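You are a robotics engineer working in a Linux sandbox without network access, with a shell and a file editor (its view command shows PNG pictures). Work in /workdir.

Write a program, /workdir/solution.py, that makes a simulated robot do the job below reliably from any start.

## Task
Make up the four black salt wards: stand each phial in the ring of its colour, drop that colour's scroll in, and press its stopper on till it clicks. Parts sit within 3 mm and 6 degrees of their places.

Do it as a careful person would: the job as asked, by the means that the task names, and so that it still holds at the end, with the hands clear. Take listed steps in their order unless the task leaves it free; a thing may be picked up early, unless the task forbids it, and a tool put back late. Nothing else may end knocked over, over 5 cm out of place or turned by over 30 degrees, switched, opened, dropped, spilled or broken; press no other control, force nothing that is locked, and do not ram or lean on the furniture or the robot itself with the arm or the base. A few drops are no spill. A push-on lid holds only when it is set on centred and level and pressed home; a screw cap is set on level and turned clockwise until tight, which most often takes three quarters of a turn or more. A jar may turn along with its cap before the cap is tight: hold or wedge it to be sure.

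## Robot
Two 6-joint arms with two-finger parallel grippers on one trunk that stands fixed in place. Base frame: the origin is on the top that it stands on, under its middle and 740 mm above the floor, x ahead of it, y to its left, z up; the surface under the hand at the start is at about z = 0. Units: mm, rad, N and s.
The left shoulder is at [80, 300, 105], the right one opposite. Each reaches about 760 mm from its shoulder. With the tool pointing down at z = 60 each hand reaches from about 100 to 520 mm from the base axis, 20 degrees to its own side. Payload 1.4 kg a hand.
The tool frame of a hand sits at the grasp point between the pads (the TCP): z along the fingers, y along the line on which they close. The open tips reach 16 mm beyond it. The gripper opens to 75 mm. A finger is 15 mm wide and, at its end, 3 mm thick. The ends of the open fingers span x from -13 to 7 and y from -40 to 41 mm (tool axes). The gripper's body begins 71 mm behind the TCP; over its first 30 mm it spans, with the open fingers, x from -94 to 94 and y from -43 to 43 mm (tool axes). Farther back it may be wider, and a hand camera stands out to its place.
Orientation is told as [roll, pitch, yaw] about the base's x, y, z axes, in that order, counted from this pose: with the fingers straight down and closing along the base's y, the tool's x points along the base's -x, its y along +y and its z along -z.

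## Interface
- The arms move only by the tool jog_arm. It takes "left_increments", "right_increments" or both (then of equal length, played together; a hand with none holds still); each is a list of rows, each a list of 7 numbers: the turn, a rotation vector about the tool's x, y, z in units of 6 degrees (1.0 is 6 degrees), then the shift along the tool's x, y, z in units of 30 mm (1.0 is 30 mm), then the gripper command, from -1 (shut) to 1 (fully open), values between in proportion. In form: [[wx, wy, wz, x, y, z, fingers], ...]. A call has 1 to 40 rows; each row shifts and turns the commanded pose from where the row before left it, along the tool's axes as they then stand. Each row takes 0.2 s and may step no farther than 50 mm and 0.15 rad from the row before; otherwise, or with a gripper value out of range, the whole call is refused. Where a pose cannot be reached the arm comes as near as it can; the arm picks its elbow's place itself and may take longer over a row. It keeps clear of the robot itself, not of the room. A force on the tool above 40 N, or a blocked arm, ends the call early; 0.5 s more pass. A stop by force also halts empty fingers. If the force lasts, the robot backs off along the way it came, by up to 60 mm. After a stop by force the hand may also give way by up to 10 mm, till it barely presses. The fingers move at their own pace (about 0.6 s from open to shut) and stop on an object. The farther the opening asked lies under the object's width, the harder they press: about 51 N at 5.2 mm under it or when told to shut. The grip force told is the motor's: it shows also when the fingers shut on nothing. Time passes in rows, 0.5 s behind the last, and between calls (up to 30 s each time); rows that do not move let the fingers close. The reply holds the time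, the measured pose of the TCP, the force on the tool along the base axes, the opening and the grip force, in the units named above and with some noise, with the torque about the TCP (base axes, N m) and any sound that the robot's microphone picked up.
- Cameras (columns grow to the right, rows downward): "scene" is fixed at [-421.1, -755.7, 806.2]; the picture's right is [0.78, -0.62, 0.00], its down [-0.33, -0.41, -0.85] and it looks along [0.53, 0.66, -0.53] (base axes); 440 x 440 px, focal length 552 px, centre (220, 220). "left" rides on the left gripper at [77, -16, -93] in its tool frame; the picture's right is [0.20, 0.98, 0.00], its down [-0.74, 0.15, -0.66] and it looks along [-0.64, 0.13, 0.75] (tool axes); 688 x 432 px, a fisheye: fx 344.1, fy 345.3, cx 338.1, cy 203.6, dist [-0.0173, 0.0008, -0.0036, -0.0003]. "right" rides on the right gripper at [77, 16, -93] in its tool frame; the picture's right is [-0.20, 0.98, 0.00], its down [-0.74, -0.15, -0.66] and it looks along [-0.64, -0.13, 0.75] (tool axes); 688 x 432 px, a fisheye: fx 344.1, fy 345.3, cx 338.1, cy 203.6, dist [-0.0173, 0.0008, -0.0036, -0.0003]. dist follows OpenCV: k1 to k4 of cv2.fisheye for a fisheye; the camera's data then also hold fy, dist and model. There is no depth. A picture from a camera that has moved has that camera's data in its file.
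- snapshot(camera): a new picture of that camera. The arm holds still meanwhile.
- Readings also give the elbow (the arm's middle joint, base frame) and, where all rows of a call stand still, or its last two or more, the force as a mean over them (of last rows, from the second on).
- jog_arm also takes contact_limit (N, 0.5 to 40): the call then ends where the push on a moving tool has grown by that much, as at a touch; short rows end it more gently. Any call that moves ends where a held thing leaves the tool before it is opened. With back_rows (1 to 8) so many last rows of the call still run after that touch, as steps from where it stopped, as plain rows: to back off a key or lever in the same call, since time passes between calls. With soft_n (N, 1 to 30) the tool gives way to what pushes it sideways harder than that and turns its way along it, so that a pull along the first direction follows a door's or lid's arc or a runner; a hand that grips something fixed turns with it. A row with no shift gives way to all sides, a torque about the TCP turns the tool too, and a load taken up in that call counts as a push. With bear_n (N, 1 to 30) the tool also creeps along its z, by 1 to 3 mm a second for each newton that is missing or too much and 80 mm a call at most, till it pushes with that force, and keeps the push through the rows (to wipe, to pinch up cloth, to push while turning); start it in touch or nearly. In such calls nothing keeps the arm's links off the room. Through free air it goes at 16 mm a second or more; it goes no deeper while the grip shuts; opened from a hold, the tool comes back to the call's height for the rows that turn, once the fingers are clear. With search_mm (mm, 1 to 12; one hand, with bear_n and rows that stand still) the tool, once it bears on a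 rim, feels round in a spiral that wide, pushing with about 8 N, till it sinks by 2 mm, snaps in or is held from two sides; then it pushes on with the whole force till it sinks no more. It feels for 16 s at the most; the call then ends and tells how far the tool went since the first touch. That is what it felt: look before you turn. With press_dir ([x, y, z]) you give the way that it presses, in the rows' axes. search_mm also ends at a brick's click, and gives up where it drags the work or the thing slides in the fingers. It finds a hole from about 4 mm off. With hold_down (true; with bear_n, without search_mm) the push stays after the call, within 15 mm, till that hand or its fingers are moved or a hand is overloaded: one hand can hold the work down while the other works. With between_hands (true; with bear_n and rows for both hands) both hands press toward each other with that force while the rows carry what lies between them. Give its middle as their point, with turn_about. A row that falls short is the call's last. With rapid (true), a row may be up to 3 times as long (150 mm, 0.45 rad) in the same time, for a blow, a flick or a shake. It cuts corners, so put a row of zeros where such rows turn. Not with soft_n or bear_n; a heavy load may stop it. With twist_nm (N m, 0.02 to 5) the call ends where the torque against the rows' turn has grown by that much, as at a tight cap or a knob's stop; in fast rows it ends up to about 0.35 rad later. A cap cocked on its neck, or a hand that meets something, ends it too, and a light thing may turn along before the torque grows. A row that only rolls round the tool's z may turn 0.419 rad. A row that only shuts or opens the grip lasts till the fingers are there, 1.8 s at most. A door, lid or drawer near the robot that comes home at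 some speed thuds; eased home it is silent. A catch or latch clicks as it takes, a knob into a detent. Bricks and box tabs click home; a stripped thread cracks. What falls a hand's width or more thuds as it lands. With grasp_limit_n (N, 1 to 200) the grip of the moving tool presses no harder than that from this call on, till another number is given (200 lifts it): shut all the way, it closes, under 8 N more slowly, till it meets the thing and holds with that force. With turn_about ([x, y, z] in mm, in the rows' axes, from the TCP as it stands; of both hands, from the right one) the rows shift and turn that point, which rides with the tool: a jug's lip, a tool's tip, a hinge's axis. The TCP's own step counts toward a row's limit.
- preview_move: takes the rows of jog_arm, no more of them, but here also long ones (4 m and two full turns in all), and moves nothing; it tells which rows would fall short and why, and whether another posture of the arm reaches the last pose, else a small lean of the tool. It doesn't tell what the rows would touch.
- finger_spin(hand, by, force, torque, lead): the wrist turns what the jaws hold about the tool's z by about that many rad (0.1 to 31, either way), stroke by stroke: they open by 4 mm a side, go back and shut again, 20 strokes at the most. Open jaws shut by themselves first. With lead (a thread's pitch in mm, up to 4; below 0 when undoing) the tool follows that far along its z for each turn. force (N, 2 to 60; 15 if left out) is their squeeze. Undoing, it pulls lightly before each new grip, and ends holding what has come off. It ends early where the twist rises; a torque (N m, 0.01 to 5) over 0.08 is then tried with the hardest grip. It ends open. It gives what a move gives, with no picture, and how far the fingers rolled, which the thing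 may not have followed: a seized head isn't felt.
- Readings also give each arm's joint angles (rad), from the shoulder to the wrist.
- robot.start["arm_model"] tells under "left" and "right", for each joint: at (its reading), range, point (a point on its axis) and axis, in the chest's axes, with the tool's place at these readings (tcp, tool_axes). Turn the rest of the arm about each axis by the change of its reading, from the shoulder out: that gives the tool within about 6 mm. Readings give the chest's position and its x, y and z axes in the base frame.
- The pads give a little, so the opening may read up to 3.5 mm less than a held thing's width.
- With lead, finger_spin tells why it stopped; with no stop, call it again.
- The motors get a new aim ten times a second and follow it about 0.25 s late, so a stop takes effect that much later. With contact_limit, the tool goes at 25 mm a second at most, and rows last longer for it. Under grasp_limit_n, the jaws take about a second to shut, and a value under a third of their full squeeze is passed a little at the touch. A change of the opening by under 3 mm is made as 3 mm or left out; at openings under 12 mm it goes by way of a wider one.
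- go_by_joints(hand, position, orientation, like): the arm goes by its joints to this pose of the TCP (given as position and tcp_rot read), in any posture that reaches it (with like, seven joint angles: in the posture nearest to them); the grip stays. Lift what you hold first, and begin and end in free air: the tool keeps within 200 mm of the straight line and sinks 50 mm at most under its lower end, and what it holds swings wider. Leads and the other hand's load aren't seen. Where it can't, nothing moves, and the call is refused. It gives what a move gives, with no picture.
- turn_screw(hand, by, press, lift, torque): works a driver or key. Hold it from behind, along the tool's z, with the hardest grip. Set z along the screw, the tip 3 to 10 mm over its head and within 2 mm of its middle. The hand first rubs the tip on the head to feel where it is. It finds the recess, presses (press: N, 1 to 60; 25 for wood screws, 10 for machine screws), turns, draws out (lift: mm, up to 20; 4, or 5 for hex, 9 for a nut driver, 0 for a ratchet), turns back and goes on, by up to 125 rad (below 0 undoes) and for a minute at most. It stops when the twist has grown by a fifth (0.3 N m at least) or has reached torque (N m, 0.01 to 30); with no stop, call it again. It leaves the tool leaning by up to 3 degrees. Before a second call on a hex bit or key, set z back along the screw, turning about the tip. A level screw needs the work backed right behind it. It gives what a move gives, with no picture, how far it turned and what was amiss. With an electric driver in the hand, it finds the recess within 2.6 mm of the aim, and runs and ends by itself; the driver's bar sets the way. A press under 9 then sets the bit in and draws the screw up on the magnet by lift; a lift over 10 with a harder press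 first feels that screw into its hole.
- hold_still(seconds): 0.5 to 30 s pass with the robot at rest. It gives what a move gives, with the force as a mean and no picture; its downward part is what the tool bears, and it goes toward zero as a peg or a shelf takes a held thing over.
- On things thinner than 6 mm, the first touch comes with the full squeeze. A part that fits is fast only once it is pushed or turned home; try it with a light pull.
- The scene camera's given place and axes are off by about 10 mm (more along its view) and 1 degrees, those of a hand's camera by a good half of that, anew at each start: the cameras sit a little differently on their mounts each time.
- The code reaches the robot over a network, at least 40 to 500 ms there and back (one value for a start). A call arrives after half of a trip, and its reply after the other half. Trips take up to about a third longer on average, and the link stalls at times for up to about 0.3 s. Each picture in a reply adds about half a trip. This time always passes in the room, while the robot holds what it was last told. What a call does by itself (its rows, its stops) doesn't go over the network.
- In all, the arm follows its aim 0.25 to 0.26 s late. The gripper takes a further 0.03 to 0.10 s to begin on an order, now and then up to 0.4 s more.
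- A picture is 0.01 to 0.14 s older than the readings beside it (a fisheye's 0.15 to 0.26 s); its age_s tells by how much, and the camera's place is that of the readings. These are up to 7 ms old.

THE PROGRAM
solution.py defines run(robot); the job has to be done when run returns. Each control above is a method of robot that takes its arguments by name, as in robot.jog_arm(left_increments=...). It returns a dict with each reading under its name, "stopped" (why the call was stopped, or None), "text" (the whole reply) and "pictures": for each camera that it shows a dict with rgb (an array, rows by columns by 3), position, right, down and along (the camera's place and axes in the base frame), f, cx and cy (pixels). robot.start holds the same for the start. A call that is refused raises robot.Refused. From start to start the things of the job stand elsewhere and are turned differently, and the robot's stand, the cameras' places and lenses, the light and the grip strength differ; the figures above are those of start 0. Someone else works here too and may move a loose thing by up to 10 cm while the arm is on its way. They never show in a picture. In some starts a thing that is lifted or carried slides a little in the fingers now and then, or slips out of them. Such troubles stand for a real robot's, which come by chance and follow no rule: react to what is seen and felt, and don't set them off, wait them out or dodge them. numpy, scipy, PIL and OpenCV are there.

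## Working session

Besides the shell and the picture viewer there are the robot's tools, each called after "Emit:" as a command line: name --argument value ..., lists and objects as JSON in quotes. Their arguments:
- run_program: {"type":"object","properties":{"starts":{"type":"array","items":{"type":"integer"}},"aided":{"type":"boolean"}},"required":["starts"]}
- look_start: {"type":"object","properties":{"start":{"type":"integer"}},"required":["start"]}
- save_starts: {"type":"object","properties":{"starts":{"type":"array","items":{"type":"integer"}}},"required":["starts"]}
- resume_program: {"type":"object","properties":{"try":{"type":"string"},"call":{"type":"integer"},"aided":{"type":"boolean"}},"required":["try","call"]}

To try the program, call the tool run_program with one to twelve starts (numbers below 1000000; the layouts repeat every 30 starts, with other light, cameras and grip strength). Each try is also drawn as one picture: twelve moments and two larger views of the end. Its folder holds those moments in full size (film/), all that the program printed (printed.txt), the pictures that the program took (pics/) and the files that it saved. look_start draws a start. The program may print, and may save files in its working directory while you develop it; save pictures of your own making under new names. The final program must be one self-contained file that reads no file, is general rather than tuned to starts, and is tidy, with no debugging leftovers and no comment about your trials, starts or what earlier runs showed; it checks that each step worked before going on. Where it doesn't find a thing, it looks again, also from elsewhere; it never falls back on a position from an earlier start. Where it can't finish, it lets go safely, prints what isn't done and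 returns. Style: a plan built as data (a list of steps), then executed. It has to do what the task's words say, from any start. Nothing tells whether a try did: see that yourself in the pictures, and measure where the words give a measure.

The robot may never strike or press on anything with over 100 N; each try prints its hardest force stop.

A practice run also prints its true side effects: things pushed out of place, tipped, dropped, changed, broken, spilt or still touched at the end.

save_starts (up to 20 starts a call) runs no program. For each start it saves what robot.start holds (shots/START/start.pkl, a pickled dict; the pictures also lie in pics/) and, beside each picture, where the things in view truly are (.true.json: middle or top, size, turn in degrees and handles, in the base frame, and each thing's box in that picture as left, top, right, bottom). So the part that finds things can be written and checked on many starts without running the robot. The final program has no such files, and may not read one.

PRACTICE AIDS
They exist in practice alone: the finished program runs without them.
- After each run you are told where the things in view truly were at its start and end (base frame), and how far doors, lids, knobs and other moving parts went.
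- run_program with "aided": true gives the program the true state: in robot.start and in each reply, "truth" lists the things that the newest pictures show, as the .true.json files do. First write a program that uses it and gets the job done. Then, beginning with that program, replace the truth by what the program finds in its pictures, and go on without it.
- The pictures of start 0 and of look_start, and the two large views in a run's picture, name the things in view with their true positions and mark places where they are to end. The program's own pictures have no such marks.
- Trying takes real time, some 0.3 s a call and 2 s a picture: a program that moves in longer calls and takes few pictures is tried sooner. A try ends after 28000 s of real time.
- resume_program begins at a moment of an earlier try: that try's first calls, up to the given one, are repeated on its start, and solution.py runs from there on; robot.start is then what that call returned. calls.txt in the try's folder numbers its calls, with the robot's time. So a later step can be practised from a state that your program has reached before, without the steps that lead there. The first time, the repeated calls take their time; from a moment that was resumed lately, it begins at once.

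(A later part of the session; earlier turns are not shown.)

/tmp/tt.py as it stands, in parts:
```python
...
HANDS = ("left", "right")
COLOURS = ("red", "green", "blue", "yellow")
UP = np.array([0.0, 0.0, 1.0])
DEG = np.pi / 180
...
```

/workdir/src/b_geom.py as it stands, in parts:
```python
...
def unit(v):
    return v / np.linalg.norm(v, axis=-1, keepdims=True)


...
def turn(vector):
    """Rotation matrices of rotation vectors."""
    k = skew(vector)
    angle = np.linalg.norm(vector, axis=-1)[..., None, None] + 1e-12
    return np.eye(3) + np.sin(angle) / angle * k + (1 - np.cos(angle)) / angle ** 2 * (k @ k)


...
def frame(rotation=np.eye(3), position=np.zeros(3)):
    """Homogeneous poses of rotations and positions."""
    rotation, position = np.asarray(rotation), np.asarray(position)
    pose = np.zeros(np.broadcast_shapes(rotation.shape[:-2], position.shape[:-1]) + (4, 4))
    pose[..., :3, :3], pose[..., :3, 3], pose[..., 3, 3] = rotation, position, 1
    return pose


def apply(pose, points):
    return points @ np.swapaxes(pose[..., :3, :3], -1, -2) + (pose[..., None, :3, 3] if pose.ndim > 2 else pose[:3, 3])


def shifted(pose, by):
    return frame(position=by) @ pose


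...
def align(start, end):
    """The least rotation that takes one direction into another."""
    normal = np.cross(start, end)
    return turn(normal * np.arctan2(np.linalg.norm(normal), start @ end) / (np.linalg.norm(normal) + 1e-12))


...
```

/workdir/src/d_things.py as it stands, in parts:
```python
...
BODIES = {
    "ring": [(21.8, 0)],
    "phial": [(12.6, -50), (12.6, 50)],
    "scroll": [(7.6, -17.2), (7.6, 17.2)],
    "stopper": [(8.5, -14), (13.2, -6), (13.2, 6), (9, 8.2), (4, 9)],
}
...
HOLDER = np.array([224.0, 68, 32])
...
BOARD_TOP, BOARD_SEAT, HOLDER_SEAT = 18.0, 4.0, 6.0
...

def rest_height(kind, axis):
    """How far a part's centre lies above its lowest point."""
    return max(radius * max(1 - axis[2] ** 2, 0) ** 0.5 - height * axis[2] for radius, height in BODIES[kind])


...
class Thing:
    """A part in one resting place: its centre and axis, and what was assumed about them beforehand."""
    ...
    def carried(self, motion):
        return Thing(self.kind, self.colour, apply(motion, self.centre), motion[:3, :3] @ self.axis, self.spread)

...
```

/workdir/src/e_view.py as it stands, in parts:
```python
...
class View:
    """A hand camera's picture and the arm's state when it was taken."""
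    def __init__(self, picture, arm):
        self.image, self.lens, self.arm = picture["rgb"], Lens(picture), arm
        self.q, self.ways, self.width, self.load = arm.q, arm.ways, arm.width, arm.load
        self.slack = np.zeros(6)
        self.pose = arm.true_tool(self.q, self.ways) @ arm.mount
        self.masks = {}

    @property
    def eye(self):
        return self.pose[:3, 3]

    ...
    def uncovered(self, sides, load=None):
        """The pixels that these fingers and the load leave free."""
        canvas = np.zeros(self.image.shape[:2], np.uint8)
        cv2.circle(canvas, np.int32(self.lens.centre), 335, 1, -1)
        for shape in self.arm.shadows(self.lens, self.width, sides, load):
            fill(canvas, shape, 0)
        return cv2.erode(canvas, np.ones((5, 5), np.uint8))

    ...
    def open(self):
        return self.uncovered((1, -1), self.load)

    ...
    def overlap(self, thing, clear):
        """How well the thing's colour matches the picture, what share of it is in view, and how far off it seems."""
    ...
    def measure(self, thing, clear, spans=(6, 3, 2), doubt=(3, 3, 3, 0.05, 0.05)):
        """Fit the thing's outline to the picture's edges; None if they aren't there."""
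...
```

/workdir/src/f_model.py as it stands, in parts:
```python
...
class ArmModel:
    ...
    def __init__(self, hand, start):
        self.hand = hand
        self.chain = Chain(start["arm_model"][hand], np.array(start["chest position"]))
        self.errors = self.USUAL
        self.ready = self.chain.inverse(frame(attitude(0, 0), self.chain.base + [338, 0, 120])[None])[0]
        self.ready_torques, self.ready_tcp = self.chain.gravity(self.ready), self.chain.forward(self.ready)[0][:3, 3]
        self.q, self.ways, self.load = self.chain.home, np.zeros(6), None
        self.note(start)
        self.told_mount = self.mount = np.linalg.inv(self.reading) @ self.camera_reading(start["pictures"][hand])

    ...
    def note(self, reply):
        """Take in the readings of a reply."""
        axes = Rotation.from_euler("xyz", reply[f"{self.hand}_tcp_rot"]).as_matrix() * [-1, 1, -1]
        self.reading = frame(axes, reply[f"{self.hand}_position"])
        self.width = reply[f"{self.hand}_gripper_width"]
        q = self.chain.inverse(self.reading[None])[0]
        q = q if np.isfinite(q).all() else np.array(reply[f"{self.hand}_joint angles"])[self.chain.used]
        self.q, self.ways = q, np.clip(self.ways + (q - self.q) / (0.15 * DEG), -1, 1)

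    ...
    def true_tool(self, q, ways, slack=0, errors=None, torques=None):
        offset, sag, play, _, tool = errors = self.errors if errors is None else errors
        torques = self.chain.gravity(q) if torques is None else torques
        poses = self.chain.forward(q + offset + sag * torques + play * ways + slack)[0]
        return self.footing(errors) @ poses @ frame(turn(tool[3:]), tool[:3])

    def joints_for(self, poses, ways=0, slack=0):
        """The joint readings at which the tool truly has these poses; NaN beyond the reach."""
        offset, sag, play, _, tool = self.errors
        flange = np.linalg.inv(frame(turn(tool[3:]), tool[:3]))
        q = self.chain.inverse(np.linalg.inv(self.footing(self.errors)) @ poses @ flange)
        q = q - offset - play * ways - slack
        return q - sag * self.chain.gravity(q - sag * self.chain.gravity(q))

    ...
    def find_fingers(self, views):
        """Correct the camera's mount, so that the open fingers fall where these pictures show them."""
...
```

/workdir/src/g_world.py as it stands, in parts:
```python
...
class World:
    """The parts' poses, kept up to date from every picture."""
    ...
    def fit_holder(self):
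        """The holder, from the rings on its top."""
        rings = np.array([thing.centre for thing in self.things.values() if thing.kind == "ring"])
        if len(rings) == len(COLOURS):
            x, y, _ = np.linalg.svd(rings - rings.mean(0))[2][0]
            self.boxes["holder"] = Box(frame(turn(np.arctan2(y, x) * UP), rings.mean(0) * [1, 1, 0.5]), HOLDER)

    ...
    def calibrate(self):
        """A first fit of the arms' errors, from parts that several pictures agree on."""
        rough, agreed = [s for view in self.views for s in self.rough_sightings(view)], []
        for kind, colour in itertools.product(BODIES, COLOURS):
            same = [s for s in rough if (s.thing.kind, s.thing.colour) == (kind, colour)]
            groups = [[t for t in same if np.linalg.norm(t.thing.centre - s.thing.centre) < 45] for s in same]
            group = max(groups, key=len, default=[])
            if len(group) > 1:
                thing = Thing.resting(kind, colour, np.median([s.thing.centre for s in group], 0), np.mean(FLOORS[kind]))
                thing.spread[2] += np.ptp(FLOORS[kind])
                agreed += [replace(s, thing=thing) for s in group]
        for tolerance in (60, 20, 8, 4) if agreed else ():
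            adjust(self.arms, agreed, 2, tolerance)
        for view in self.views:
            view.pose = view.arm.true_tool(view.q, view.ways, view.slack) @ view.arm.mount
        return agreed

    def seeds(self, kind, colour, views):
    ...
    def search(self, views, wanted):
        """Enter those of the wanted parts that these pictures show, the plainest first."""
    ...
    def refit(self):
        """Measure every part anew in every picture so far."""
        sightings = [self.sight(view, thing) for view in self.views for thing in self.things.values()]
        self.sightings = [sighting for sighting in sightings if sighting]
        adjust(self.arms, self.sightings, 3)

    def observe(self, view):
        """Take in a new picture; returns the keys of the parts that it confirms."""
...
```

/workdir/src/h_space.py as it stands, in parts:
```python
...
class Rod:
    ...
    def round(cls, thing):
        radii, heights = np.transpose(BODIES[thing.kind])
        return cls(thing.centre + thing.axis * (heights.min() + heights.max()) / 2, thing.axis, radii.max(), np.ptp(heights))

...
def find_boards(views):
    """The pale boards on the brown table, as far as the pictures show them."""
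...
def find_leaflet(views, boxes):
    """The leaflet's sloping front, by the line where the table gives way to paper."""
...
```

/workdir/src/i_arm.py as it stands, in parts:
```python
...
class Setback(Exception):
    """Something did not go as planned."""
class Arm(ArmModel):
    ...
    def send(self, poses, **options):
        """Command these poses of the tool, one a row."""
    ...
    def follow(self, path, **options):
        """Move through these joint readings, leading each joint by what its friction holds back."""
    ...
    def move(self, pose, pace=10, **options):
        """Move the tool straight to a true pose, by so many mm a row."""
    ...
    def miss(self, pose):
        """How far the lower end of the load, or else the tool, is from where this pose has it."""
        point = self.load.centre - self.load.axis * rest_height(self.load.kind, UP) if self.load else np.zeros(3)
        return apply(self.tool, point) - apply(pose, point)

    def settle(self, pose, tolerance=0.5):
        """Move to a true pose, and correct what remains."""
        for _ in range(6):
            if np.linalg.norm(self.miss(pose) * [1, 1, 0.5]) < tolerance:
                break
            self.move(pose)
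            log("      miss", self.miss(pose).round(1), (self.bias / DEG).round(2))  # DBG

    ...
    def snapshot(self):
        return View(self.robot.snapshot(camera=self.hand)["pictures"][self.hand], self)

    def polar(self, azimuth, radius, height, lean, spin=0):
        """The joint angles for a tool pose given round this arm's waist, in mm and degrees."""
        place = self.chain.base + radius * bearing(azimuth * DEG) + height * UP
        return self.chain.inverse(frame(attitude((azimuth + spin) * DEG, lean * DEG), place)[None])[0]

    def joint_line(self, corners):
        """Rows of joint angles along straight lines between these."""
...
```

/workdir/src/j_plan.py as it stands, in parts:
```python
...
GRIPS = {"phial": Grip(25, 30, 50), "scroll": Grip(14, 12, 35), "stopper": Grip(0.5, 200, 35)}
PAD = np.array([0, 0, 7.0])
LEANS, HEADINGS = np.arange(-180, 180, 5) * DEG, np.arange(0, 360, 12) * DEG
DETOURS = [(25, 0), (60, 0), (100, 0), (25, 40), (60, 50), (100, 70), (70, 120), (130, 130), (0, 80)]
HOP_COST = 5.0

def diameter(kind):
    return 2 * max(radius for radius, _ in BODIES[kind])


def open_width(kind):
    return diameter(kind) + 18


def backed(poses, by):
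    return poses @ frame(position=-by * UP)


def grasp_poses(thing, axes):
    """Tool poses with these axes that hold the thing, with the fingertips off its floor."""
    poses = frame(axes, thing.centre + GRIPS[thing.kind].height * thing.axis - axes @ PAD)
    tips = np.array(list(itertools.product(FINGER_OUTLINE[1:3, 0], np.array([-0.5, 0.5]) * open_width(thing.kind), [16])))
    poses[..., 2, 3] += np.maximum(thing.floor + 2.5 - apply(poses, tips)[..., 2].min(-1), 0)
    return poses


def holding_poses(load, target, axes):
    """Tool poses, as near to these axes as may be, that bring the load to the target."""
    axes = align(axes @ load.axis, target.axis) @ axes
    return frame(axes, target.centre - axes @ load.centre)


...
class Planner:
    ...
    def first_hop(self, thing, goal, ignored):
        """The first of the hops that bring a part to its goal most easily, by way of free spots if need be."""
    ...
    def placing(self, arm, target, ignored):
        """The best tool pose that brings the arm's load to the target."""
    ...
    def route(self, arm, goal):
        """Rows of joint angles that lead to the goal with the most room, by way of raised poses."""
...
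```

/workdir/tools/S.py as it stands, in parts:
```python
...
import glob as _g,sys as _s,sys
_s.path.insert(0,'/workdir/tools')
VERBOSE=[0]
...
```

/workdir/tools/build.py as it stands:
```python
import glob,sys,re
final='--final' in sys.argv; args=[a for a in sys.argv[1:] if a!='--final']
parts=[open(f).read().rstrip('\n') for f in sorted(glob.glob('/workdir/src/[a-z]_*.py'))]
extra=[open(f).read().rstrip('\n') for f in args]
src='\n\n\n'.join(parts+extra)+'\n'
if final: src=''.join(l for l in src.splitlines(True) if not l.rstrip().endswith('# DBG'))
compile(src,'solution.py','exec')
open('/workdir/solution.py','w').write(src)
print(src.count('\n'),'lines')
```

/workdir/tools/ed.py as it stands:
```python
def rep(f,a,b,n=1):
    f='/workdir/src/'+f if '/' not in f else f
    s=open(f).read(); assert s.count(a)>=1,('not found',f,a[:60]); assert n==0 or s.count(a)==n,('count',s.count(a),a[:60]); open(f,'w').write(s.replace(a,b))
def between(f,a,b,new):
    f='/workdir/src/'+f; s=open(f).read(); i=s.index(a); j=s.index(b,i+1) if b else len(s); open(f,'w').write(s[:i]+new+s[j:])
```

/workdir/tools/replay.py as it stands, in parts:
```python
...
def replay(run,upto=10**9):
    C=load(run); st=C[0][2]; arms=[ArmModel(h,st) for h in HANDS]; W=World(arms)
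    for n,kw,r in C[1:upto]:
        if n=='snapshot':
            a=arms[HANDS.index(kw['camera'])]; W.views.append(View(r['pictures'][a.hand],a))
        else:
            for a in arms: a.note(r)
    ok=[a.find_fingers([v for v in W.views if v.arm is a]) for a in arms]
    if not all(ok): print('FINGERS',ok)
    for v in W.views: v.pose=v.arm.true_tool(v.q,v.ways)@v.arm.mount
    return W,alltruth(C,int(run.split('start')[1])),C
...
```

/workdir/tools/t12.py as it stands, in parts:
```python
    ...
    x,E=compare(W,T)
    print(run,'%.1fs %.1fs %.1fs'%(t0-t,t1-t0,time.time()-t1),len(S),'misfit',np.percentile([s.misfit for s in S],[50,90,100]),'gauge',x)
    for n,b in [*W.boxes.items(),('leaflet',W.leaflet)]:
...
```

```bash
cd /workdir && cat > src/k_job.py <<'EOF'
# ---------------------------------------------------------------- the job

# Tool poses round each arm's waist: azimuth, radius, height, lean and spin.
SURVEY = {
    "right": [(0, 320, 160, 10, 0), (-35, 320, 160, 10, 0), (-65, 170, 150, 0, -10), (-25, 150, 150, 0, 0),
              (15, 150, 150, 0, 0), (50, 150, 150, 0, 10), (75, 170, 150, 0, -45), (55, 320, 160, 10, 0),
              (25, 330, 160, 10, 40), (25, 340, 130, 0, -20), (-5, 340, 160, 10, 0), (0, 300, 170, 30, 0),
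              (-30, 220, 170, 10, 0)],
    "left": [(0, 338, 170, 12, 0), (-5, 300, 170, 10, 35), (-8, 200, 160, 0, 45), (-15, 190, 160, 0, -10),
             (-50, 190, 160, 0, 0), (-70, 190, 160, 0, 40), (-55, 300, 170, 10, 0), (-30, 320, 170, 10, -40),
             (-25, 300, 180, 30, 0), (-10, 260, 170, 10, 40)],
}
PARKED = {"left": (0, 150, 230, 25, 0), "right": (-45, 150, 230, 25, 0)}
ENTRY = {"phial": HOLDER[2] - HOLDER_SEAT, "scroll": 14, "stopper": 8}


class Job:
    def __init__(self, robot):
        self.arms = [Arm(robot, hand) for hand in HANDS]
        self.world = World(self.arms)
        self.planner = Planner(self.world)

    # Moving and looking

    def park(self, arm):
        q = arm.polar(*PARKED[arm.hand])
        if abs(arm.q - q).max() > 5 * DEG:
            arm.follow(self.planner.route(arm, q))

    def travel(self, arm, pose):
        self.park(self.arms[1 - self.arms.index(arm)])
        arm.slack = np.zeros(6)
        arm.follow(self.planner.route(arm, arm.joints_for(pose[None])[0]))

    def look(self, arm):
        """Take a picture and take in what it shows; returns the keys of the parts that it confirms."""
        view = arm.snapshot()
        if arm.load:
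            arm.load = view.load = view.find_load()
            if not arm.load:
                raise Setback("the part is no longer in the hand")
        seen = self.world.observe(view)
        arm.slack = view.slack
        return seen

    def survey(self):
        world = self.world
        for arm in reversed(self.arms):
            views = []
            for pose in SURVEY[arm.hand]:
                arm.follow(arm.joint_line([arm.q, arm.polar(*pose)]))
                views.append(arm.snapshot())
            arm.follow(arm.joint_line([arm.q, arm.polar(*PARKED[arm.hand])]))
            found = arm.find_fingers(views)
            log("fingers", found, (arm.mount - arm.told_mount)[:3, 3].round(1))  # DBG
            world.views += views
        world.calibrate()
        world.boxes = find_boards(world.views)
        world.leaflet = find_leaflet(world.views, world.boxes.values())
        world.search(world.views, set(itertools.product(BODIES, COLOURS)))
        world.fit_holder()
        world.refit()
        world.refit()
        world.fit_holder()

    # Handling a part

    def goal(self, kind, colour):
        """Where a part is to be let go, and the key of what takes it."""
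        anchor = self.world.things["ring" if kind == "phial" else "phial", colour]
        mouth = anchor.centre + anchor.axis * BODIES[anchor.kind][-1][1]
        return Thing(kind, colour, mouth + anchor.axis * (rest_height(kind, UP) - ENTRY[kind]), anchor.axis), anchor.key

    def pick(self, hop):
        arm, grip, world = hop.arm, GRIPS[hop.thing.kind], self.world
        arm.opening = open_width(hop.thing.kind)
        self.travel(arm, backed(hop.grasp, grip.rise))
        if hop.thing.key not in self.look(arm):
            raise Setback(f"the {hop.thing} is not where it was")
        thing = world.things[hop.thing.key]
        thing = Thing(*thing.key, thing.centre, thing.axis * np.sign(thing.axis @ hop.thing.axis))
        grasp = grasp_poses(thing, align(hop.thing.axis, thing.axis) @ hop.grasp[:3, :3])
        log("   grasp shift", (grasp - hop.grasp)[:3, 3].round(1), "at", grasp[:3, 3].round(1))  # DBG
        arm.settle(backed(grasp, 0.4 * grip.rise), 1.5)
        arm.settle(grasp, 0.7)
        reply = arm.grip(0, grip.force)
        log("   gripped", arm.width, reply[f"{arm.hand}_grip_force"], arm.miss(grasp).round(1))  # DBG
        if not -5 < arm.width - diameter(thing.kind) < 2:
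            raise Setback(f"the fingers missed the {thing}")
        load = thing.carried(np.linalg.inv(arm.tool))
        arm.load = Thing(*thing.key, load.centre * [1, 0, 1], unit(load.axis * [1, 0, 1]))
        del world.things[thing.key]
        arm.move(shifted(arm.tool, 0.8 * grip.rise * UP))
        self.look(arm)

    def release(self, arm):
        """Let the load go and back away from it; returns where it was left."""
        left, arm.load = arm.load.carried(arm.tool), None
        arm.grip(open_width(left.kind))
        arm.move(backed(arm.tool, GRIPS[left.kind].rise))
        return left

    def set_down(self, arm, target):
        pose = self.planner.placing(arm, target, [])
        self.travel(arm, shifted(pose, 0.8 * GRIPS[target.kind].rise * UP))
        self.look(arm)
        arm.settle(holding_poses(arm.load, target, pose[:3, :3]), 1)
        self.release(arm)
        self.look(arm)
        self.world.search(self.world.views[-1:], {target.key})

    def line_up(self, arm):
        """Carry the load over the opening that takes it, and centre it there by sight; returns the pose for its goal."""
        kind, colour = arm.load.key
        target, anchor = self.goal(kind, colour)
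        pose = self.planner.placing(arm, target, [anchor])
        self.travel(arm, shifted(pose, 0.8 * GRIPS[kind].rise * UP))
        seen = set()
        for gap in (8, 3):
            seen |= self.look(arm)
            pose = holding_poses(arm.load, self.goal(kind, colour)[0], pose[:3, :3])
            log("   line up", arm.miss(pose).round(1), "lean", round(np.arccos(-pose[2, 2]) / DEG), self.goal(kind, colour)[0].state.round(2))  # DBG
            arm.settle(shifted(pose, (ENTRY[kind] + gap) * UP))
        if anchor not in seen:
            raise Setback(f"the {colour} {anchor[0]} is not where it was")
        return pose

    def fetch(self, kind, colour):
        """Take a part in a hand that can bring it to its goal."""
        for _ in range(4):
            target, anchor = self.goal(kind, colour)
            thing = self.world.things[kind, colour]
            ends = (1, -1) if kind == "scroll" and not thing.upright else (1,)
            hops = [self.planner.first_hop(Thing(kind, colour, thing.centre, end * thing.axis), target, [anchor]) for end in ends]
            hop = min(hops, key=lambda hop: hop.cost)
            if not np.isfinite(hop.cost):
                raise Setback(f"no grasp brings the {thing} to its place")
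            self.pick(hop)
            if hop.final:
                return hop.arm
            self.set_down(hop.arm, hop.target)
        raise Setback(f"the {colour} {kind} won't come to lie well")

    # The steps

    def stand(self, colour):
        arm = self.fetch("phial", colour)
        pose = self.line_up(arm)
        for gap in (18, 8, 3, 0, -3):
            arm.move(shifted(pose, gap * UP))
            log("   down", gap, arm.miss(pose).round(1), (arm.bias / DEG).round(2), arm.reply[f"{arm.hand}_contact_force"])  # DBG
        left = self.release(arm)
        self.world.things[left.key] = Thing(*left.key, self.goal(*left.key)[0].centre, UP, [1, 1, 3, 0.02, 0.02, 0.01])
        log("   stands", left.key in self.look(arm), self.world.things[left.key].state.round(2), left.state.round(2))  # DBG

    def drop(self, colour):
        arm = self.fetch("scroll", colour)
        pose = self.line_up(arm)
        arm.move(pose)
        log("   down", arm.miss(pose).round(1), (arm.bias / DEG).round(2))  # DBG
        self.release(arm)
        self.look(arm)

    def press(self, colour):
        arm = self.fetch("stopper", colour)
        pose = self.line_up(arm)
        arm.move(shifted(pose, 3 * UP))
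        log("   down", arm.miss(pose).round(1), (arm.bias / DEG).round(2))  # DBG
        for force in (10, 28):
            reply = arm.send([arm.command] * 8, bear_n=force, press_dir=(-arm.tool[2, :3]).tolist())
            log("   bear", force, arm.miss(pose).round(1), reply["text"])  # DBG
        self.look(arm)
        arm.send([arm.command])
        log("   after", arm.miss(pose).round(1), (arm.reading - arm.command)[:3, 3].round(1), arm.reply[f"{arm.hand}_contact_force"])  # DBG
        left = self.release(arm)
        log("   released", (arm.reading - arm.command)[:3, 3].round(1), (arm.bias / DEG).round(2))  # DBG
        self.world.things[left.key] = Thing(*left.key, left.centre, left.axis, [2, 2, 3, 0.05, 0.05, 0.01])
        log("   pressed", left.key in self.look(arm), self.world.things[left.key].state.round(2), left.state.round(2))  # DBG
EOF
cat > src/z_run.py <<'EOF'
def run(robot):
    robot = Recorder(robot)  # DBG
    job = Job(robot)
    try:
        job.survey()
        for action in (job.stand, job.drop, job.press):
            for colour in COLOURS:
                log(action.__name__, colour, len(robot.calls))  # DBG
                action(colour)
        for arm in job.arms:
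            job.park(arm)
    except Exception:
        import traceback
        log(traceback.format_exc())
    finally:
        robot.save()
EOF
python3 - <<'EOF'
import sys; sys.path.insert(0,'/workdir/tools')
from ed import *
rep('f_model.py','''        self.width = reply[f"{self.hand}_gripper_width"]
''','''        self.width = reply[f"{self.hand}_gripper_width"]
        self.reply = reply  # DBG
''')
rep('g_world.py','''        rough, agreed = [s for view''','''        for view in self.views:
            view.place()
        rough, agreed = [s for view''')
rep('g_world.py','''            view.pose = view.arm.true_tool(view.q, view.ways, view.slack) @ view.arm.mount
        return agreed
''','''            view.place()
        return agreed  # DBG
''')
rep('e_view.py','''        self.slack = np.zeros(6)
        self.pose = arm.true_tool(self.q, self.ways) @ arm.mount
        self.masks = {}
''','''        self.slack, self.masks = np.zeros(6), {}
        self.place()

    def place(self):
        self.pose = self.arm.true_tool(self.q, self.ways, self.slack) @ self.arm.mount
''')
open('/workdir/src/e_view.py','a').write('''
    def find_load(self):
        """The load's pose in the tool frame as this picture shows it, or None if it isn't in the hand."""
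        load, mount = self.load, self.arm.mount
        tool, clear = self.pose @ np.linalg.inv(mount), self.uncovered([np.sign(mount[1, 3])])
        for slid in (False, True):
            guess = load
            if slid:
                slides = itertools.product(np.arange(-9, 10, 3), np.arange(-15, 16, 3), np.arange(-40, 41, 5) * DEG)
                guesses = [load.carried(frame(turn([0, a, 0]), PAD + [x, 0, z]) @ frame(position=-PAD)) for x, z, a in slides]
                guess = max(guesses, key=lambda guess: self.overlap(guess.carried(tool), clear)[0])
            sighting = self.measure(guess.carried(tool), clear, (7, 3, 2), (2, 2, 2, 0.05, 0.05))
            if sighting and self.overlap(guess.carried(tool), clear)[0] > 0.4:
                weight = sighting.weight @ np.kron(np.eye(2), mount[:3, :3].T)
                gap = sighting.weight @ (sighting.state - guess.carried(np.linalg.inv(mount)).state)
                spread = np.array([6, 0.4, 6, 0.2, 0.01, 0.2] if slid else [1.2, 0.4, 1.2, 0.02, 0.01, 0.02])
                step = np.linalg.solve(weight.T @ weight + np.diag(spread ** -2), weight.T @ gap)
                log("   load", slid, round(sighting.quality, 2), step.round(2), np.linalg.norm(np.r_[weight @ step - gap, step / spread]).round(1), "raw", (apply(mount, sighting.state[:3]) - guess.centre).round(1), (mount[:3, :3] @ sighting.state[3:] - guess.axis).round(3))  # DBG
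                if slid or np.linalg.norm(np.r_[weight @ step - gap, step / spread]) < 6:
                    return Thing(*load.key, guess.centre + step[:3], unit(guess.axis + step[3:]))
        return None
''')
rep('j_plan.py','PAD = np.array([0, 0, 7.0])\n','')
rep('d_things.py','''

def rest_height''','''PAD = np.array([0, 0, 7.0])


def rest_height''')
EOF
cat > tools/rec.py <<'EOF'
import pickle as _pickle, time as _time
np.set_printoptions(precision=2, suppress=True, linewidth=200)
class Recorder:
    def __init__(self, robot):
        self._r = robot; self.start = robot.start; self.Refused = robot.Refused
        self.calls = [('start', {}, self._slim(robot.start))]
    def _slim(self, r):
        r = dict(r)
        r['pictures'] = {c: {**p, 'rgb': cv2.imencode('.png', p['rgb'])[1]} for c, p in r.get('pictures', {}).items()}
        return r
    def __getattr__(self, name):
        f = getattr(self._r, name)
        def call(**kw):
            r = f(**kw); self.calls.append((name, kw, self._slim(r))); return r
        return call
    def save(self):
        _pickle.dump(self.calls, open('calls.pkl', 'wb'))
def log(*a):
    with open('log.txt', 'a') as f: print(*a, file=f)
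EOF
cat > tools/dry.py <<'EOF'
# offline: survey from recorded data, then plan every hop
from replay import *
class R: pass
for run in sys.argv[1:]:
    C=load(run); R.start=C[0][2]; J=Job(R); W=J.world; arms=J.arms
    for n,kw,r in C[1:]:
        if n=='snapshot':
            a=arms[HANDS.index(kw['camera'])]; W.views.append(View(r['pictures'][a.hand],a))
        else:
            for a in arms: a.note(r)
    [a.find_fingers([v for v in W.views if v.arm is a]) for a in arms]
    W.calibrate(); W.boxes=find_boards(W.views); W.leaflet=find_leaflet(W.views,W.boxes.values())
    W.search(W.views,set(itertools.product(BODIES,COLOURS))); W.fit_holder(); W.refit(); W.refit()
    VERBOSE[0]=1; print(run)
    for kind in ('phial','scroll','stopper'):
        for c in COLOURS:
            for a in arms: a.q=a.polar(*PARKED[a.hand])
            if (kind,c) not in W.things: print('missing',kind,c); continue
            t=time.time(); g,an=J.goal(kind,c); h=J.planner.first_hop(W.things[kind,c],g,[an]); t1=time.time()
            if np.isfinite(h.cost): J.planner.route(h.arm,h.arm.joints_for(backed(h.grasp,GRIPS[kind].rise)[None])[0])
            print('   %.1fs %.1fs'%(t1-t,time.time()-t1)); W.things[kind,c]=g
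            if kind=='scroll': del W.things[kind,c]
    VERBOSE[0]=0
EOF
cd tools; OMP_NUM_THREADS=1 python3 dry.py 007_start94 2>&1 | tail -40
```

```text
007_start94
   hop red phial left lean 20 cost 0.0 direct 0.0 to [360.6  99.1  55.8   0.   -0.    1. ]
   route room 42.7 rows 13
   0.2s 0.0s
   hop green phial left lean 20 cost 0.0 direct 0.0 to [306.  193.2  55.4   0.   -0.    1. ]
   route room 38.8 rows 12
   0.3s 0.0s
   hop blue phial left lean 20 cost 0.0 direct 0.0 to [387.9  51.6  55.8   0.   -0.    1. ]
   route room 41.8 rows 8
   0.2s 0.0s
   hop yellow phial left lean 20 cost 0.0 direct 0.0 to [332.9 146.3  56.    0.   -0.    1. ]
   route room 35.5 rows 9
   0.2s 0.0s
   hop red scroll left lean 20 cost 0.0 direct 0.0 to [361.2  99.1 109.    0.   -0.    1. ]
   route room 25.5 rows 18
   0.3s 0.0s
   hop green scroll left lean 40 cost 2.5 direct 2.5 to [306.  192.8 108.6   0.   -0.    1. ]
   route room 40.5 rows 28
   0.3s 0.0s
   hop blue scroll right lean -75 cost 20.0 direct 32.2 to [200.  111.    7.6  -0.5  -0.9   0. ]
   route room 14.2 rows 22
   2.4s 0.0s
   hop yellow scroll right lean 30 cost 0.6 direct 0.6 to [333.  146.3 109.2   0.   -0.    1. ]
   route room 40.8 rows 21
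   0.2s 0.0s
   hop red stopper right lean 25 cost 0.2 direct 0.2 to [361.3  99.  111.8   0.   -0.    1. ]
   route room 36.4 rows 17
   0.2s 0.0s
   hop green stopper left lean 35 cost 1.4 direct 1.4 to [306.  192.8 111.4   0.   -0.    1. ]
   route room 35.1 rows 30
   0.3s 0.0s
   hop blue stopper left lean 20 cost 0.0 direct 0.0 to [389.2  51.5 111.8   0.   -0.    1. ]
   route room 35.0 rows 28
   0.3s 0.0s
   hop yellow stopper right lean 120 cost 20.8 direct inf to [ 335.  -159.    31.7    1.     0.    -0.1]
   route room 26.6 rows 25
   2.2s 0.0s
```

```bash
cd /workdir && python3 tools/build.py tools/rec.py
```

```text
1506 lines
```

Emit:
run_program --starts '[2,3,20]' --aided true

```text
start 2: the program ran to its end; ended at 283 s after 200 calls; force stops 0; side effects: wd scroll red is still touched; picture: runs/009_start2/film.png
truly, at the start (base frame, mm): soapstone holder middle [299.0, 128.0, 16.0], turned 38.0 degrees; green phial middle [385.0, 447.0, 54.0], turned -92.0 degrees; green scroll middle [329.0, -289.0, 18.0], turned 8.0 degrees; yellow phial middle [253.0, 451.0, 54.0], turned -92.0 degrees; yellow scroll middle [446.0, -195.0, 36.0], turned 25.0 degrees; red phial middle [448.0, 355.0, 54.0], turned -92.0 degrees; red scroll middle [191.0, -80.0, 18.0], turned 116.0 degrees; blue phial middle [316.0, 359.0, 54.0], turned -92.0 degrees; blue scroll middle [491.0, -148.0, 36.0], turned 122.0 degrees; green stopper middle [405.0, -54.0, 12.0], turned -106.0 degrees; yellow stopper middle [472.0, -61.0, 12.0], turned 109.0 degrees; red stopper middle [342.0, -69.0, 12.0], turned -136.0 degrees; blue stopper middle [247.0, -165.0, 30.0], turned -54.0 degrees; phial board middle [352.0, 408.0, 9.0], turned -92.0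 degrees; stopper board middle [360.0, -159.0, 9.0], turned -90.0 degrees; ward set leaflet middle [627.0, 145.0, 133.0], turned -89.0 degrees
truly, at the end (base frame, mm): soapstone holder middle [299.0, 128.0, 16.0], turned 38.0 degrees; green phial middle [235.0, 78.0, 60.0], turned -170.0 degrees; green scroll middle [329.0, -289.0, 18.0], turned 8.0 degrees; yellow phial middle [291.0, 113.0, 75.0], turned -118.0 degrees; yellow scroll middle [446.0, -195.0, 36.0], turned 25.0 degrees; red phial middle [298.0, 257.0, 13.0], turned -106.0 degrees; red scroll middle [318.0, 147.0, 126.0], turned 157.0 degrees; blue phial middle [362.0, 177.0, 60.0], turned -111.0 degrees; blue scroll middle [491.0, -148.0, 36.0], turned 122.0 degrees; green stopper middle [405.0, -54.0, 12.0], turned -106.0 degrees; yellow stopper middle [472.0, -61.0, 12.0], turned 109.0 degrees; red stopper middle [342.0, -69.0, 12.0], turned -136.0 degrees; blue stopper middle [247.0, -165.0, 30.0], turned -54.0 degrees; purple t-shirt middle [190.0, -490.0, 26.0], its own corners (two of the hem, then the upper outer ends) [[102.0, -443.0, 2.0], [218.0, -561.0, 2.0], [237.0, -539.0, 16.0], [168.0, -416.0, 1.0]], the middle of its top edge [297.0, -554.0, 8.0], 20% lying open; phial board middle [352.0, 408.0, 9.0], turned -92.0 degrees; ward set leaflet middle [627.0, 145.0, 133.0], turned -89.0 degrees

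start 3: the program ran to its end; ended at 163 s after 114 calls; force stops 0; side effects: none; picture: runs/009_start3/film.png
truly, at the start (base frame, mm): soapstone holder middle [368.0, 29.0, 16.0], turned -2.0 degrees; green phial middle [392.0, 431.0, 54.0], turned -90.0 degrees; green scroll middle [337.0, -164.0, 36.0], turned 81.0 degrees; yellow phial middle [260.0, 431.0, 54.0], turned -90.0 degrees; yellow scroll middle [296.0, -67.0, 18.0], turned -18.0 degrees; red phial middle [458.0, 341.0, 54.0], turned -90.0 degrees; red scroll middle [226.0, -74.0, 18.0], turned 86.0 degrees; blue phial middle [326.0, 341.0, 54.0], turned -90.0 degrees; blue scroll middle [307.0, -132.0, 36.0], turned -76.0 degrees; green stopper middle [456.0, -249.0, 12.0], turned 2.0 degrees; yellow stopper middle [448.0, -98.0, 30.0], turned -48.0 degrees; red stopper middle [359.0, -284.0, 12.0], turned -49.0 degrees; blue stopper middle [302.0, -224.0, 30.0], turned 25.0 degrees; phial board middle [360.0, 391.0, 9.0], turned -90.0 degrees; stopper board middle [360.0, -159.0, 9.0], turned -90.0 degrees; ward set leaflet middle [617.0, 116.0, 133.0], turned -90.0 degrees
truly, at the end (base frame, mm): soapstone holder middle [368.0, 29.0, 16.0], turned -2.0 degrees; green phial middle [346.0, 146.0, 12.0], turned -152.0 degrees; green scroll middle [337.0, -164.0, 36.0], turned 81.0 degrees; yellow phial middle [260.0, 431.0, 54.0], turned -90.0 degrees; red phial middle [388.0, 97.0, 31.0], turned 115.0 degrees; blue phial middle [326.0, 341.0, 54.0], turned -90.0 degrees; blue scroll middle [307.0, -132.0, 36.0], turned -76.0 degrees; green stopper middle [456.0, -249.0, 12.0], turned 2.0 degrees; yellow stopper middle [448.0, -98.0, 30.0], turned -48.0 degrees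; red stopper middle [359.0, -284.0, 12.0], turned -49.0 degrees; blue stopper middle [302.0, -224.0, 30.0], turned 25.0 degrees; phial board middle [360.0, 391.0, 9.0], turned -90.0 degrees; purple t-shirt middle [190.0, -490.0, 26.0], its own corners (two of the hem, then the upper outer ends) [[102.0, -443.0, 2.0], [218.0, -561.0, 2.0], [237.0, -539.0, 16.0], [168.0, -416.0, 1.0]], the middle of its top edge [297.0, -554.0, 8.0], 20% lying open; ward set leaflet middle [617.0, 116.0, 133.0], turned -90.0 degrees; stopper board middle [360.0, -159.0, 9.0], turned -90.0 degrees; folded purple t-shirt middle [160.0, -777.0, 31.0], turned -89.0 degrees

start 20: the program ran to its end; ended at 396 s after 274 calls; force stops 0; side effects: none; picture: runs/009_start20/film.png
truly, at the start (base frame, mm): soapstone holder middle [302.0, 113.0, 16.0], turned 174.0 degrees; green phial middle [383.0, 442.0, 54.0], turned -94.0 degrees; green scroll middle [338.0, -57.0, 18.0], turned 71.0 degrees; yellow phial middle [251.0, 451.0, 54.0], turned -94.0 degrees; yellow scroll middle [451.0, -44.0, 18.0], turned 61.0 degrees; red phial middle [443.0, 348.0, 54.0], turned -94.0 degrees; red scroll middle [162.0, -75.0, 18.0], turned -124.0 degrees; blue phial middle [311.0, 357.0, 54.0], turned -94.0 degrees; blue scroll middle [365.0, -132.0, 36.0], turned -145.0 degrees; green stopper middle [321.0, -139.0, 30.0], turned -74.0 degrees; yellow stopper middle [412.0, -281.0, 12.0], turned -69.0 degrees; red stopper middle [429.0, -118.0, 30.0], turned 127.0 degrees; blue stopper middle [238.0, -284.0, 12.0], turned 86.0 degrees; phial board middle [348.0, 404.0, 9.0], turned -94.0 degrees; stopper board middle [360.0, -159.0, 9.0], turned -90.0 degrees; ward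 set leaflet middle [626.0, 133.0, 133.0], turned -89.0 degrees
truly, at the end (base frame, mm): soapstone holder middle [302.0, 113.0, 16.0], turned 174.0 degrees; green phial middle [383.0, 106.0, 60.0], turned -141.0 degrees; green scroll middle [381.0, 106.0, 80.0], turned 94.0 degrees; yellow phial middle [329.0, 111.0, 60.0], turned -166.0 degrees; red phial middle [276.0, 116.0, 60.0], turned -142.0 degrees; red scroll middle [275.0, 116.0, 80.0], turned -88.0 degrees; blue phial middle [222.0, 122.0, 60.0], turned -136.0 degrees; blue scroll middle [221.0, 123.0, 80.0], turned -138.0 degrees; green stopper middle [321.0, -139.0, 30.0], turned -74.0 degrees; yellow stopper middle [412.0, -281.0, 12.0], turned -69.0 degrees; red stopper middle [370.0, -137.0, 30.0], turned 126.0 degrees; blue stopper middle [238.0, -284.0, 12.0], turned 86.0 degrees; stopper board middle [360.0, -159.0, 9.0], turned -90.0 degrees; purple t-shirt middle [190.0, -490.0, 26.0], its own corners (two of the hem, then the upper outer ends) [[102.0, -443.0, 2.0], [218.0, -561.0, 2.0], [237.0, -539.0, 16.0], [168.0, -416.0, 1.0]], the middle of its top edge [297.0, -554.0, 8.0], 20% lying open; ward set leaflet middle [626.0, 133.0, 133.0], turned -89.0 degrees; folded purple t-shirt middle [160.0, -777.0, 31.0], turned -89.0 degrees
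```

```bash
cd /workdir && grep -v "found\|miss" runs/009_start20/log.txt | cut -c1-220 | head -90; tail -12 runs/009_start20/log.txt
```

```text
fingers True [-2.3  4.   1.9]
fingers True [-10.2   1.2   6.7]
stand red 49
   hop red phial left lean 20 cost 0.0 direct 0.0 to [276.7 118.   55.9  -0.    0.    1. ]
   route room 42.7 rows 12
   view 23 rph:0 gph:0 [-0.02 -0.01 -0.01 -0.02  0.04 -0.01]
   grasp shift [-0.1 -0.  -0. ] at [441.5 349.5  85.7]
   gripped 23.8 27.8 [ 0.2  0.2 -3.5]
   load False 0.97 [ 0.45  0.06 -0.59  0.   -0.   -0.  ] 0.8 raw [ 0.5  0.1 -0.6] [ 0.   -0.01 -0.  ]
   view 24 gph:1 [ 0.01  0.02  0.   -0.04 -0.02 -0.01]
   route room 15.5 rows 14
   load False 0.75 [ 0.07  0.01 -0.19  0.   -0.   -0.  ] 0.3 raw [ 0.1  0.  -0.2] [ 0. -0. -0.]
   view 25 rst:2 rri:4 gst:1 gri:2 yri:1 gsc:0 bsc:1 [-0.01  0.03  0.02  0.01  0.02 -0.04]
   line up [ 0.7 -0.  43.1] lean 20 [276.31 117.94  56.02  -0.     0.01   1.  ]
   load False 0.66 [ 0.7  -0.23 -2.15  0.02 -0.   -0.01] 2.5 raw [ 0.7 -0.3 -2.3] [ 0.03 -0.01 -0.01]
   view 26 rst:2 rri:4 gst:1 gri:2 yri:1 gsc:1 bsc:2 [ 0.01  0.03  0.01 -0.04 -0.01  0.01]
   line up [ 0.1 -0.5 36.2] lean 19 [276.22 117.99  56.12  -0.     0.01   1.  ]
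   down 18 [-0.4 -0.  17.9] [ 0.05 -0.07 -0.08 -0.25  0.07 -0.02] [0.1, 0.9, -0.4]
   down 8 [-0.3  0.4  8.4] [ 0.11 -0.14  0.09 -0.5   0.18  0.22] [-0.1, -0.1, -0.4]
   down 3 [-0.1 -0.2  6.4] [ 0.09 -0.07  0.8  -0.8   0.24  0.28] [-0.1, 0.5, 4.7]
   down 0 [-0.5 -0.1  5.4] [-0.    0.8   0.8  -0.8   0.08 -0.04] [-1.8, 0.0, 7.4]
   down -3 [-0.5 -0.1  4.7] [ 0.11  0.8   0.8  -0.8   0.3   0.06] [-2.7, 2.3, 13.2]
   view 27 rri:2 rsc:2 gst:1 gri:2 bri:2 yri:1 ysc:4 gsc:2 bsc:2 rph:0 [ 0.06 -0.03  0.03 -0.    0.04 -0.01]
   stands True [276.44 117.96  59.93   0.    -0.     1.  ] [275.47 118.39  60.79  -0.01   0.02   1.  ]
stand green 79
   hop green phial left lean 20 cost 0.0 direct 0.0 to [384.7 106.7  55.9   0.    0.    1. ]
   route room 20.7 rows 18
   view 28 gph:0 [-0.03 -0.01 -0.01 -0.02  0.04 -0.01]
   grasp shift [ 0. -0.  0.] at [381.6 443.2  85.6]
   gripped 24.1 27.5 [ 0.1  0.3 -0.3]
   load False 0.96 [ 0.06 -0.15 -0.68  0.    0.   -0.  ] 0.7 raw [ 0.1 -0.2 -0.7] [ 0.  0. -0.]
   view 29  [0. 0. 0. 0. 0. 0.]
   route room 20.9 rows 17
   load False 0.71 [-0.03 -0.02  0.06 -0.    0.    0.  ] 0.1 raw [-0.  -0.   0.1] [-0.  0.  0.]
   view 30 rst:2 gri:5 ysc:1 gsc:1 bsc:1 [ 0.04  0.06  0.01 -0.07  0.04 -0.03]
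   line up [ 1.8  0.5 43.1] lean 19 [384.39 106.75  56.02   0.02   0.     1.  ]
   load False 0.76 [ 0.01  0.   -0.01 -0.   -0.    0.  ] 0.0 raw [ 0.  0. -0.] [-0. -0.  0.]
   view 31 rst:1 gri:4 ysc:2 gsc:2 bsc:1 [ 0.02  0.04 -0.01 -0.06  0.   -0.03]
   line up [ 0.1 -0.  33.7] lean 19 [384.11 106.77  56.14   0.02   0.     1.  ]
   down 18 [ 0.4  0.  18.9] [ 0.02 -0.37 -0.09 -0.22  0.01  0.13] [0.6, -0.1, -0.8]
   down 8 [ 0.5 -0.2  9.1] [ 0.07 -0.26  0.01 -0.27  0.07  0.05] [0.3, 0.4, -0.2]
   down 3 [0.3 0.2 4. ] [ 0.11 -0.29  0.28 -0.53  0.11  0.26] [0.2, -0.5, 0.1]
   down 0 [0.2 0.1 3.3] [ 0.11  0.06  0.67 -0.8   0.07  0.36] [0.5, 0.6, 6.1]
   down -3 [ 0.2 -0.6  2.8] [ 0.03  0.45  0.8  -0.8  -0.1  -0.04] [-0.6, 0.5, 7.8]
   view 32 rst:1 gst:1 gri:2 yri:1 ysc:1 gsc:1 bsc:2 gph:1 [-0.01  0.01  0.   -0.03  0.01  0.04]
   stands True [383.66 106.94  59.95   0.     0.     1.  ] [384.09 106.26  58.95   0.02   0.     1.  ]
stand blue 108
   hop blue phial left lean 20 cost 0.1 direct 0.1 to [222.7 123.6  56.1   0.    0.    1. ]
   route room 19.4 rows 13
   view 33 bph:2 yph:0 [-0.01  0.    0.   -0.03 -0.    0.02]
   grasp shift [ 0. -0.  0.] at [309.7 357.7  85.6]
   gripped 23.8 27.5 [0.2 0.5 0.7]
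   load False 0.91 [-0.08 -0.22 -0.27 -0.    0.01  0.  ] 0.9 raw [-0.1 -0.2 -0.3] [-0.    0.01  0.  ]
   view 34 yph:1 [-0.02 -0.    0.   -0.01  0.03 -0.01]
   route room 17.8 rows 15
   load False 0.8 [ 0.01 -0.01  0.03 -0.    0.    0.  ] 0.2 raw [ 0. -0.  0.] [-0.  0.  0.]
   view 35 rst:2 rri:1 rsc:2 gst:1 bri:2 yri:2 gsc:2 bsc:3 [ 0.07  0.02  0.01  0.01 -0.04 -0.06]
   line up [ 0.4 -1.5 41.7] lean 21 [222.62 123.6   56.12  -0.     0.01   1.  ]
   load False 0.79 [-0.04 -0.01  0.03  0.    0.   -0.  ] 0.1 raw [-0. -0.  0.] [ 0.  0. -0.]
   view 36 rst:1 rsc:2 gst:1 bri:2 yri:2 gsc:1 bsc:4 [ 0.    0.01  0.03  0.07 -0.03 -0.01]
   line up [ 0.1  0.3 33. ] lean 21 [222.55 123.64  56.18  -0.     0.01   1.  ]
   down 18 [-0.9 -0.3 20.1] [ 0.21 -0.08  0.29 -0.61  0.23  0.31] [0.4, 0.6, -0.4]
   down 8 [-0.1  0.7  5.6] [ 0.05 -0.28 -0.08 -0.31 -0.09 -0.01] [0.4, 0.3, -0.6]
   down 3 [-0.4  0.4  3.5] [ 0.04 -0.29  0.02 -0.5   0.01  0.3 ] [-0.6, -0.6, -0.8]
   down 0 [-0.2  0.6  3.1] [ 0.23 -0.1   0.65 -0.8   0.23  0.37] [0.3, -0.7, 5.7]
   down -3 [ 0.1 -0.7  2.6] [ 0.06  0.69  0.8  -0.8   0.06  0.1 ] [-0.4, 1.4, 9.8]
   view 37 rsc:2 gst:1 bri:1 ysc:2 gsc:1 bsc:2 rph:0 bph:0 [-0.01 -0.04 -0.01  0.05 -0.01  0.01]
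   stands True [222.66 123.4   59.61   0.     0.     1.  ] [222.32 123.27  58.78  -0.01   0.01   1.  ]
stand yellow 139
   hop yellow phial left lean 20 cost 0.0 direct 0.0 to [330.6 112.2  55.9   0.   -0.    1. ]
   route room 21.0 rows 20
   view 38 yph:0 [-0.01 -0.01 -0.01  0.    0.02 -0.  ]
   grasp shift [ 0.  0. -0.] at [250.8 450.9  85.6]
   gripped 24.1 27.5 [-0.3 -0.5 -2.5]
   load False 0.81 [-0.23  0.09 -0.9   0.01 -0.01 -0.  ] 1.3 raw [-0.2  0.1 -1. ] [ 0.01 -0.01 -0.  ]
   view 39  [0. 0. 0. 0. 0. 0.]
   route room 15.2 rows 19
   load False 0.72 [-0.06  0.06  0.12  0.01 -0.   -0.  ] 0.6 raw [-0.1  0.1  0.1] [ 0.01 -0.01 -0.  ]
   view 40 rst:2 gst:1 yri:1 ysc:6 gsc:2 bsc:1 [ 0.06  0.02 -0.01 -0.03 -0.02 -0.01]
   line up [-0.1 -1.4 38.8] lean 18 [330.57 112.19  55.89   0.02  -0.     1.  ]
   load False 0.73 [ 0.   -0.01 -0.   -0.    0.    0.  ] 0.2 raw [ 0. -0.  0.] [-0.  0.  0.]
   view 41 rst:1 gst:1 yri:2 ysc:2 gsc:1 bsc:1 [ 0.    0.05  0.01 -0.03  0.09  0.03]
   line up [ 0.2  0.4 33.8] lean 18 [330.51 112.21  55.92   0.02  -0.     1.  ]
   down 18 [ 0.5  0.3 18.5] [ 0.18 -0.23 -0.07 -0.23  0.09  0.21] [0.0, 0.2, 0.0]
   down 8 [ 0.1 -0.6  9.4] [ 0.04 -0.33  0.36 -0.59 -0.09  0.24] [0.2, 0.5, -0.2]
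   down 3 [0.5 0.  3.9] [ 0.18 -0.31  0.55 -0.73  0.02  0.29] [0.3, -0.9, 3.2]
   down 0 [ 0.3 -0.2  3.1] [ 0.13  0.22  0.73 -0.8  -0.08  0.21] [-0.3, -0.2, 4.0]
   down -3 [ 0.1 -0.5  2.7] [ 0.12  0.8   0.8  -0.8  -0.05  0.36] [-1.2, 1.2, 9.0]
   view 42 rst:1 gst:1 yri:1 ysc:1 gsc:2 bsc:3 yph:0 [-0.02 -0.01 -0.01 -0.    0.01  0.  ]
   stands True [330.42 112.08  59.42  -0.    -0.     1.  ] [330.35 111.92  58.65   0.01   0.     1.  ]
  File "solution.py", line 1478, in run
    action(colour)
    ~~~~~~^^^^^^^^
  File "solution.py", line 1454, in press
    arm = self.fetch("stopper", colour)
  File "solution.py", line 1427, in fetch
    self.pick(hop)
    ~~~~~~~~~^^^^^
  File "solution.py", line 1368, in pick
    raise Setback(f"the {hop.thing} is not where it was")
<run_path>.Setback: the red stopper is not where it was
```

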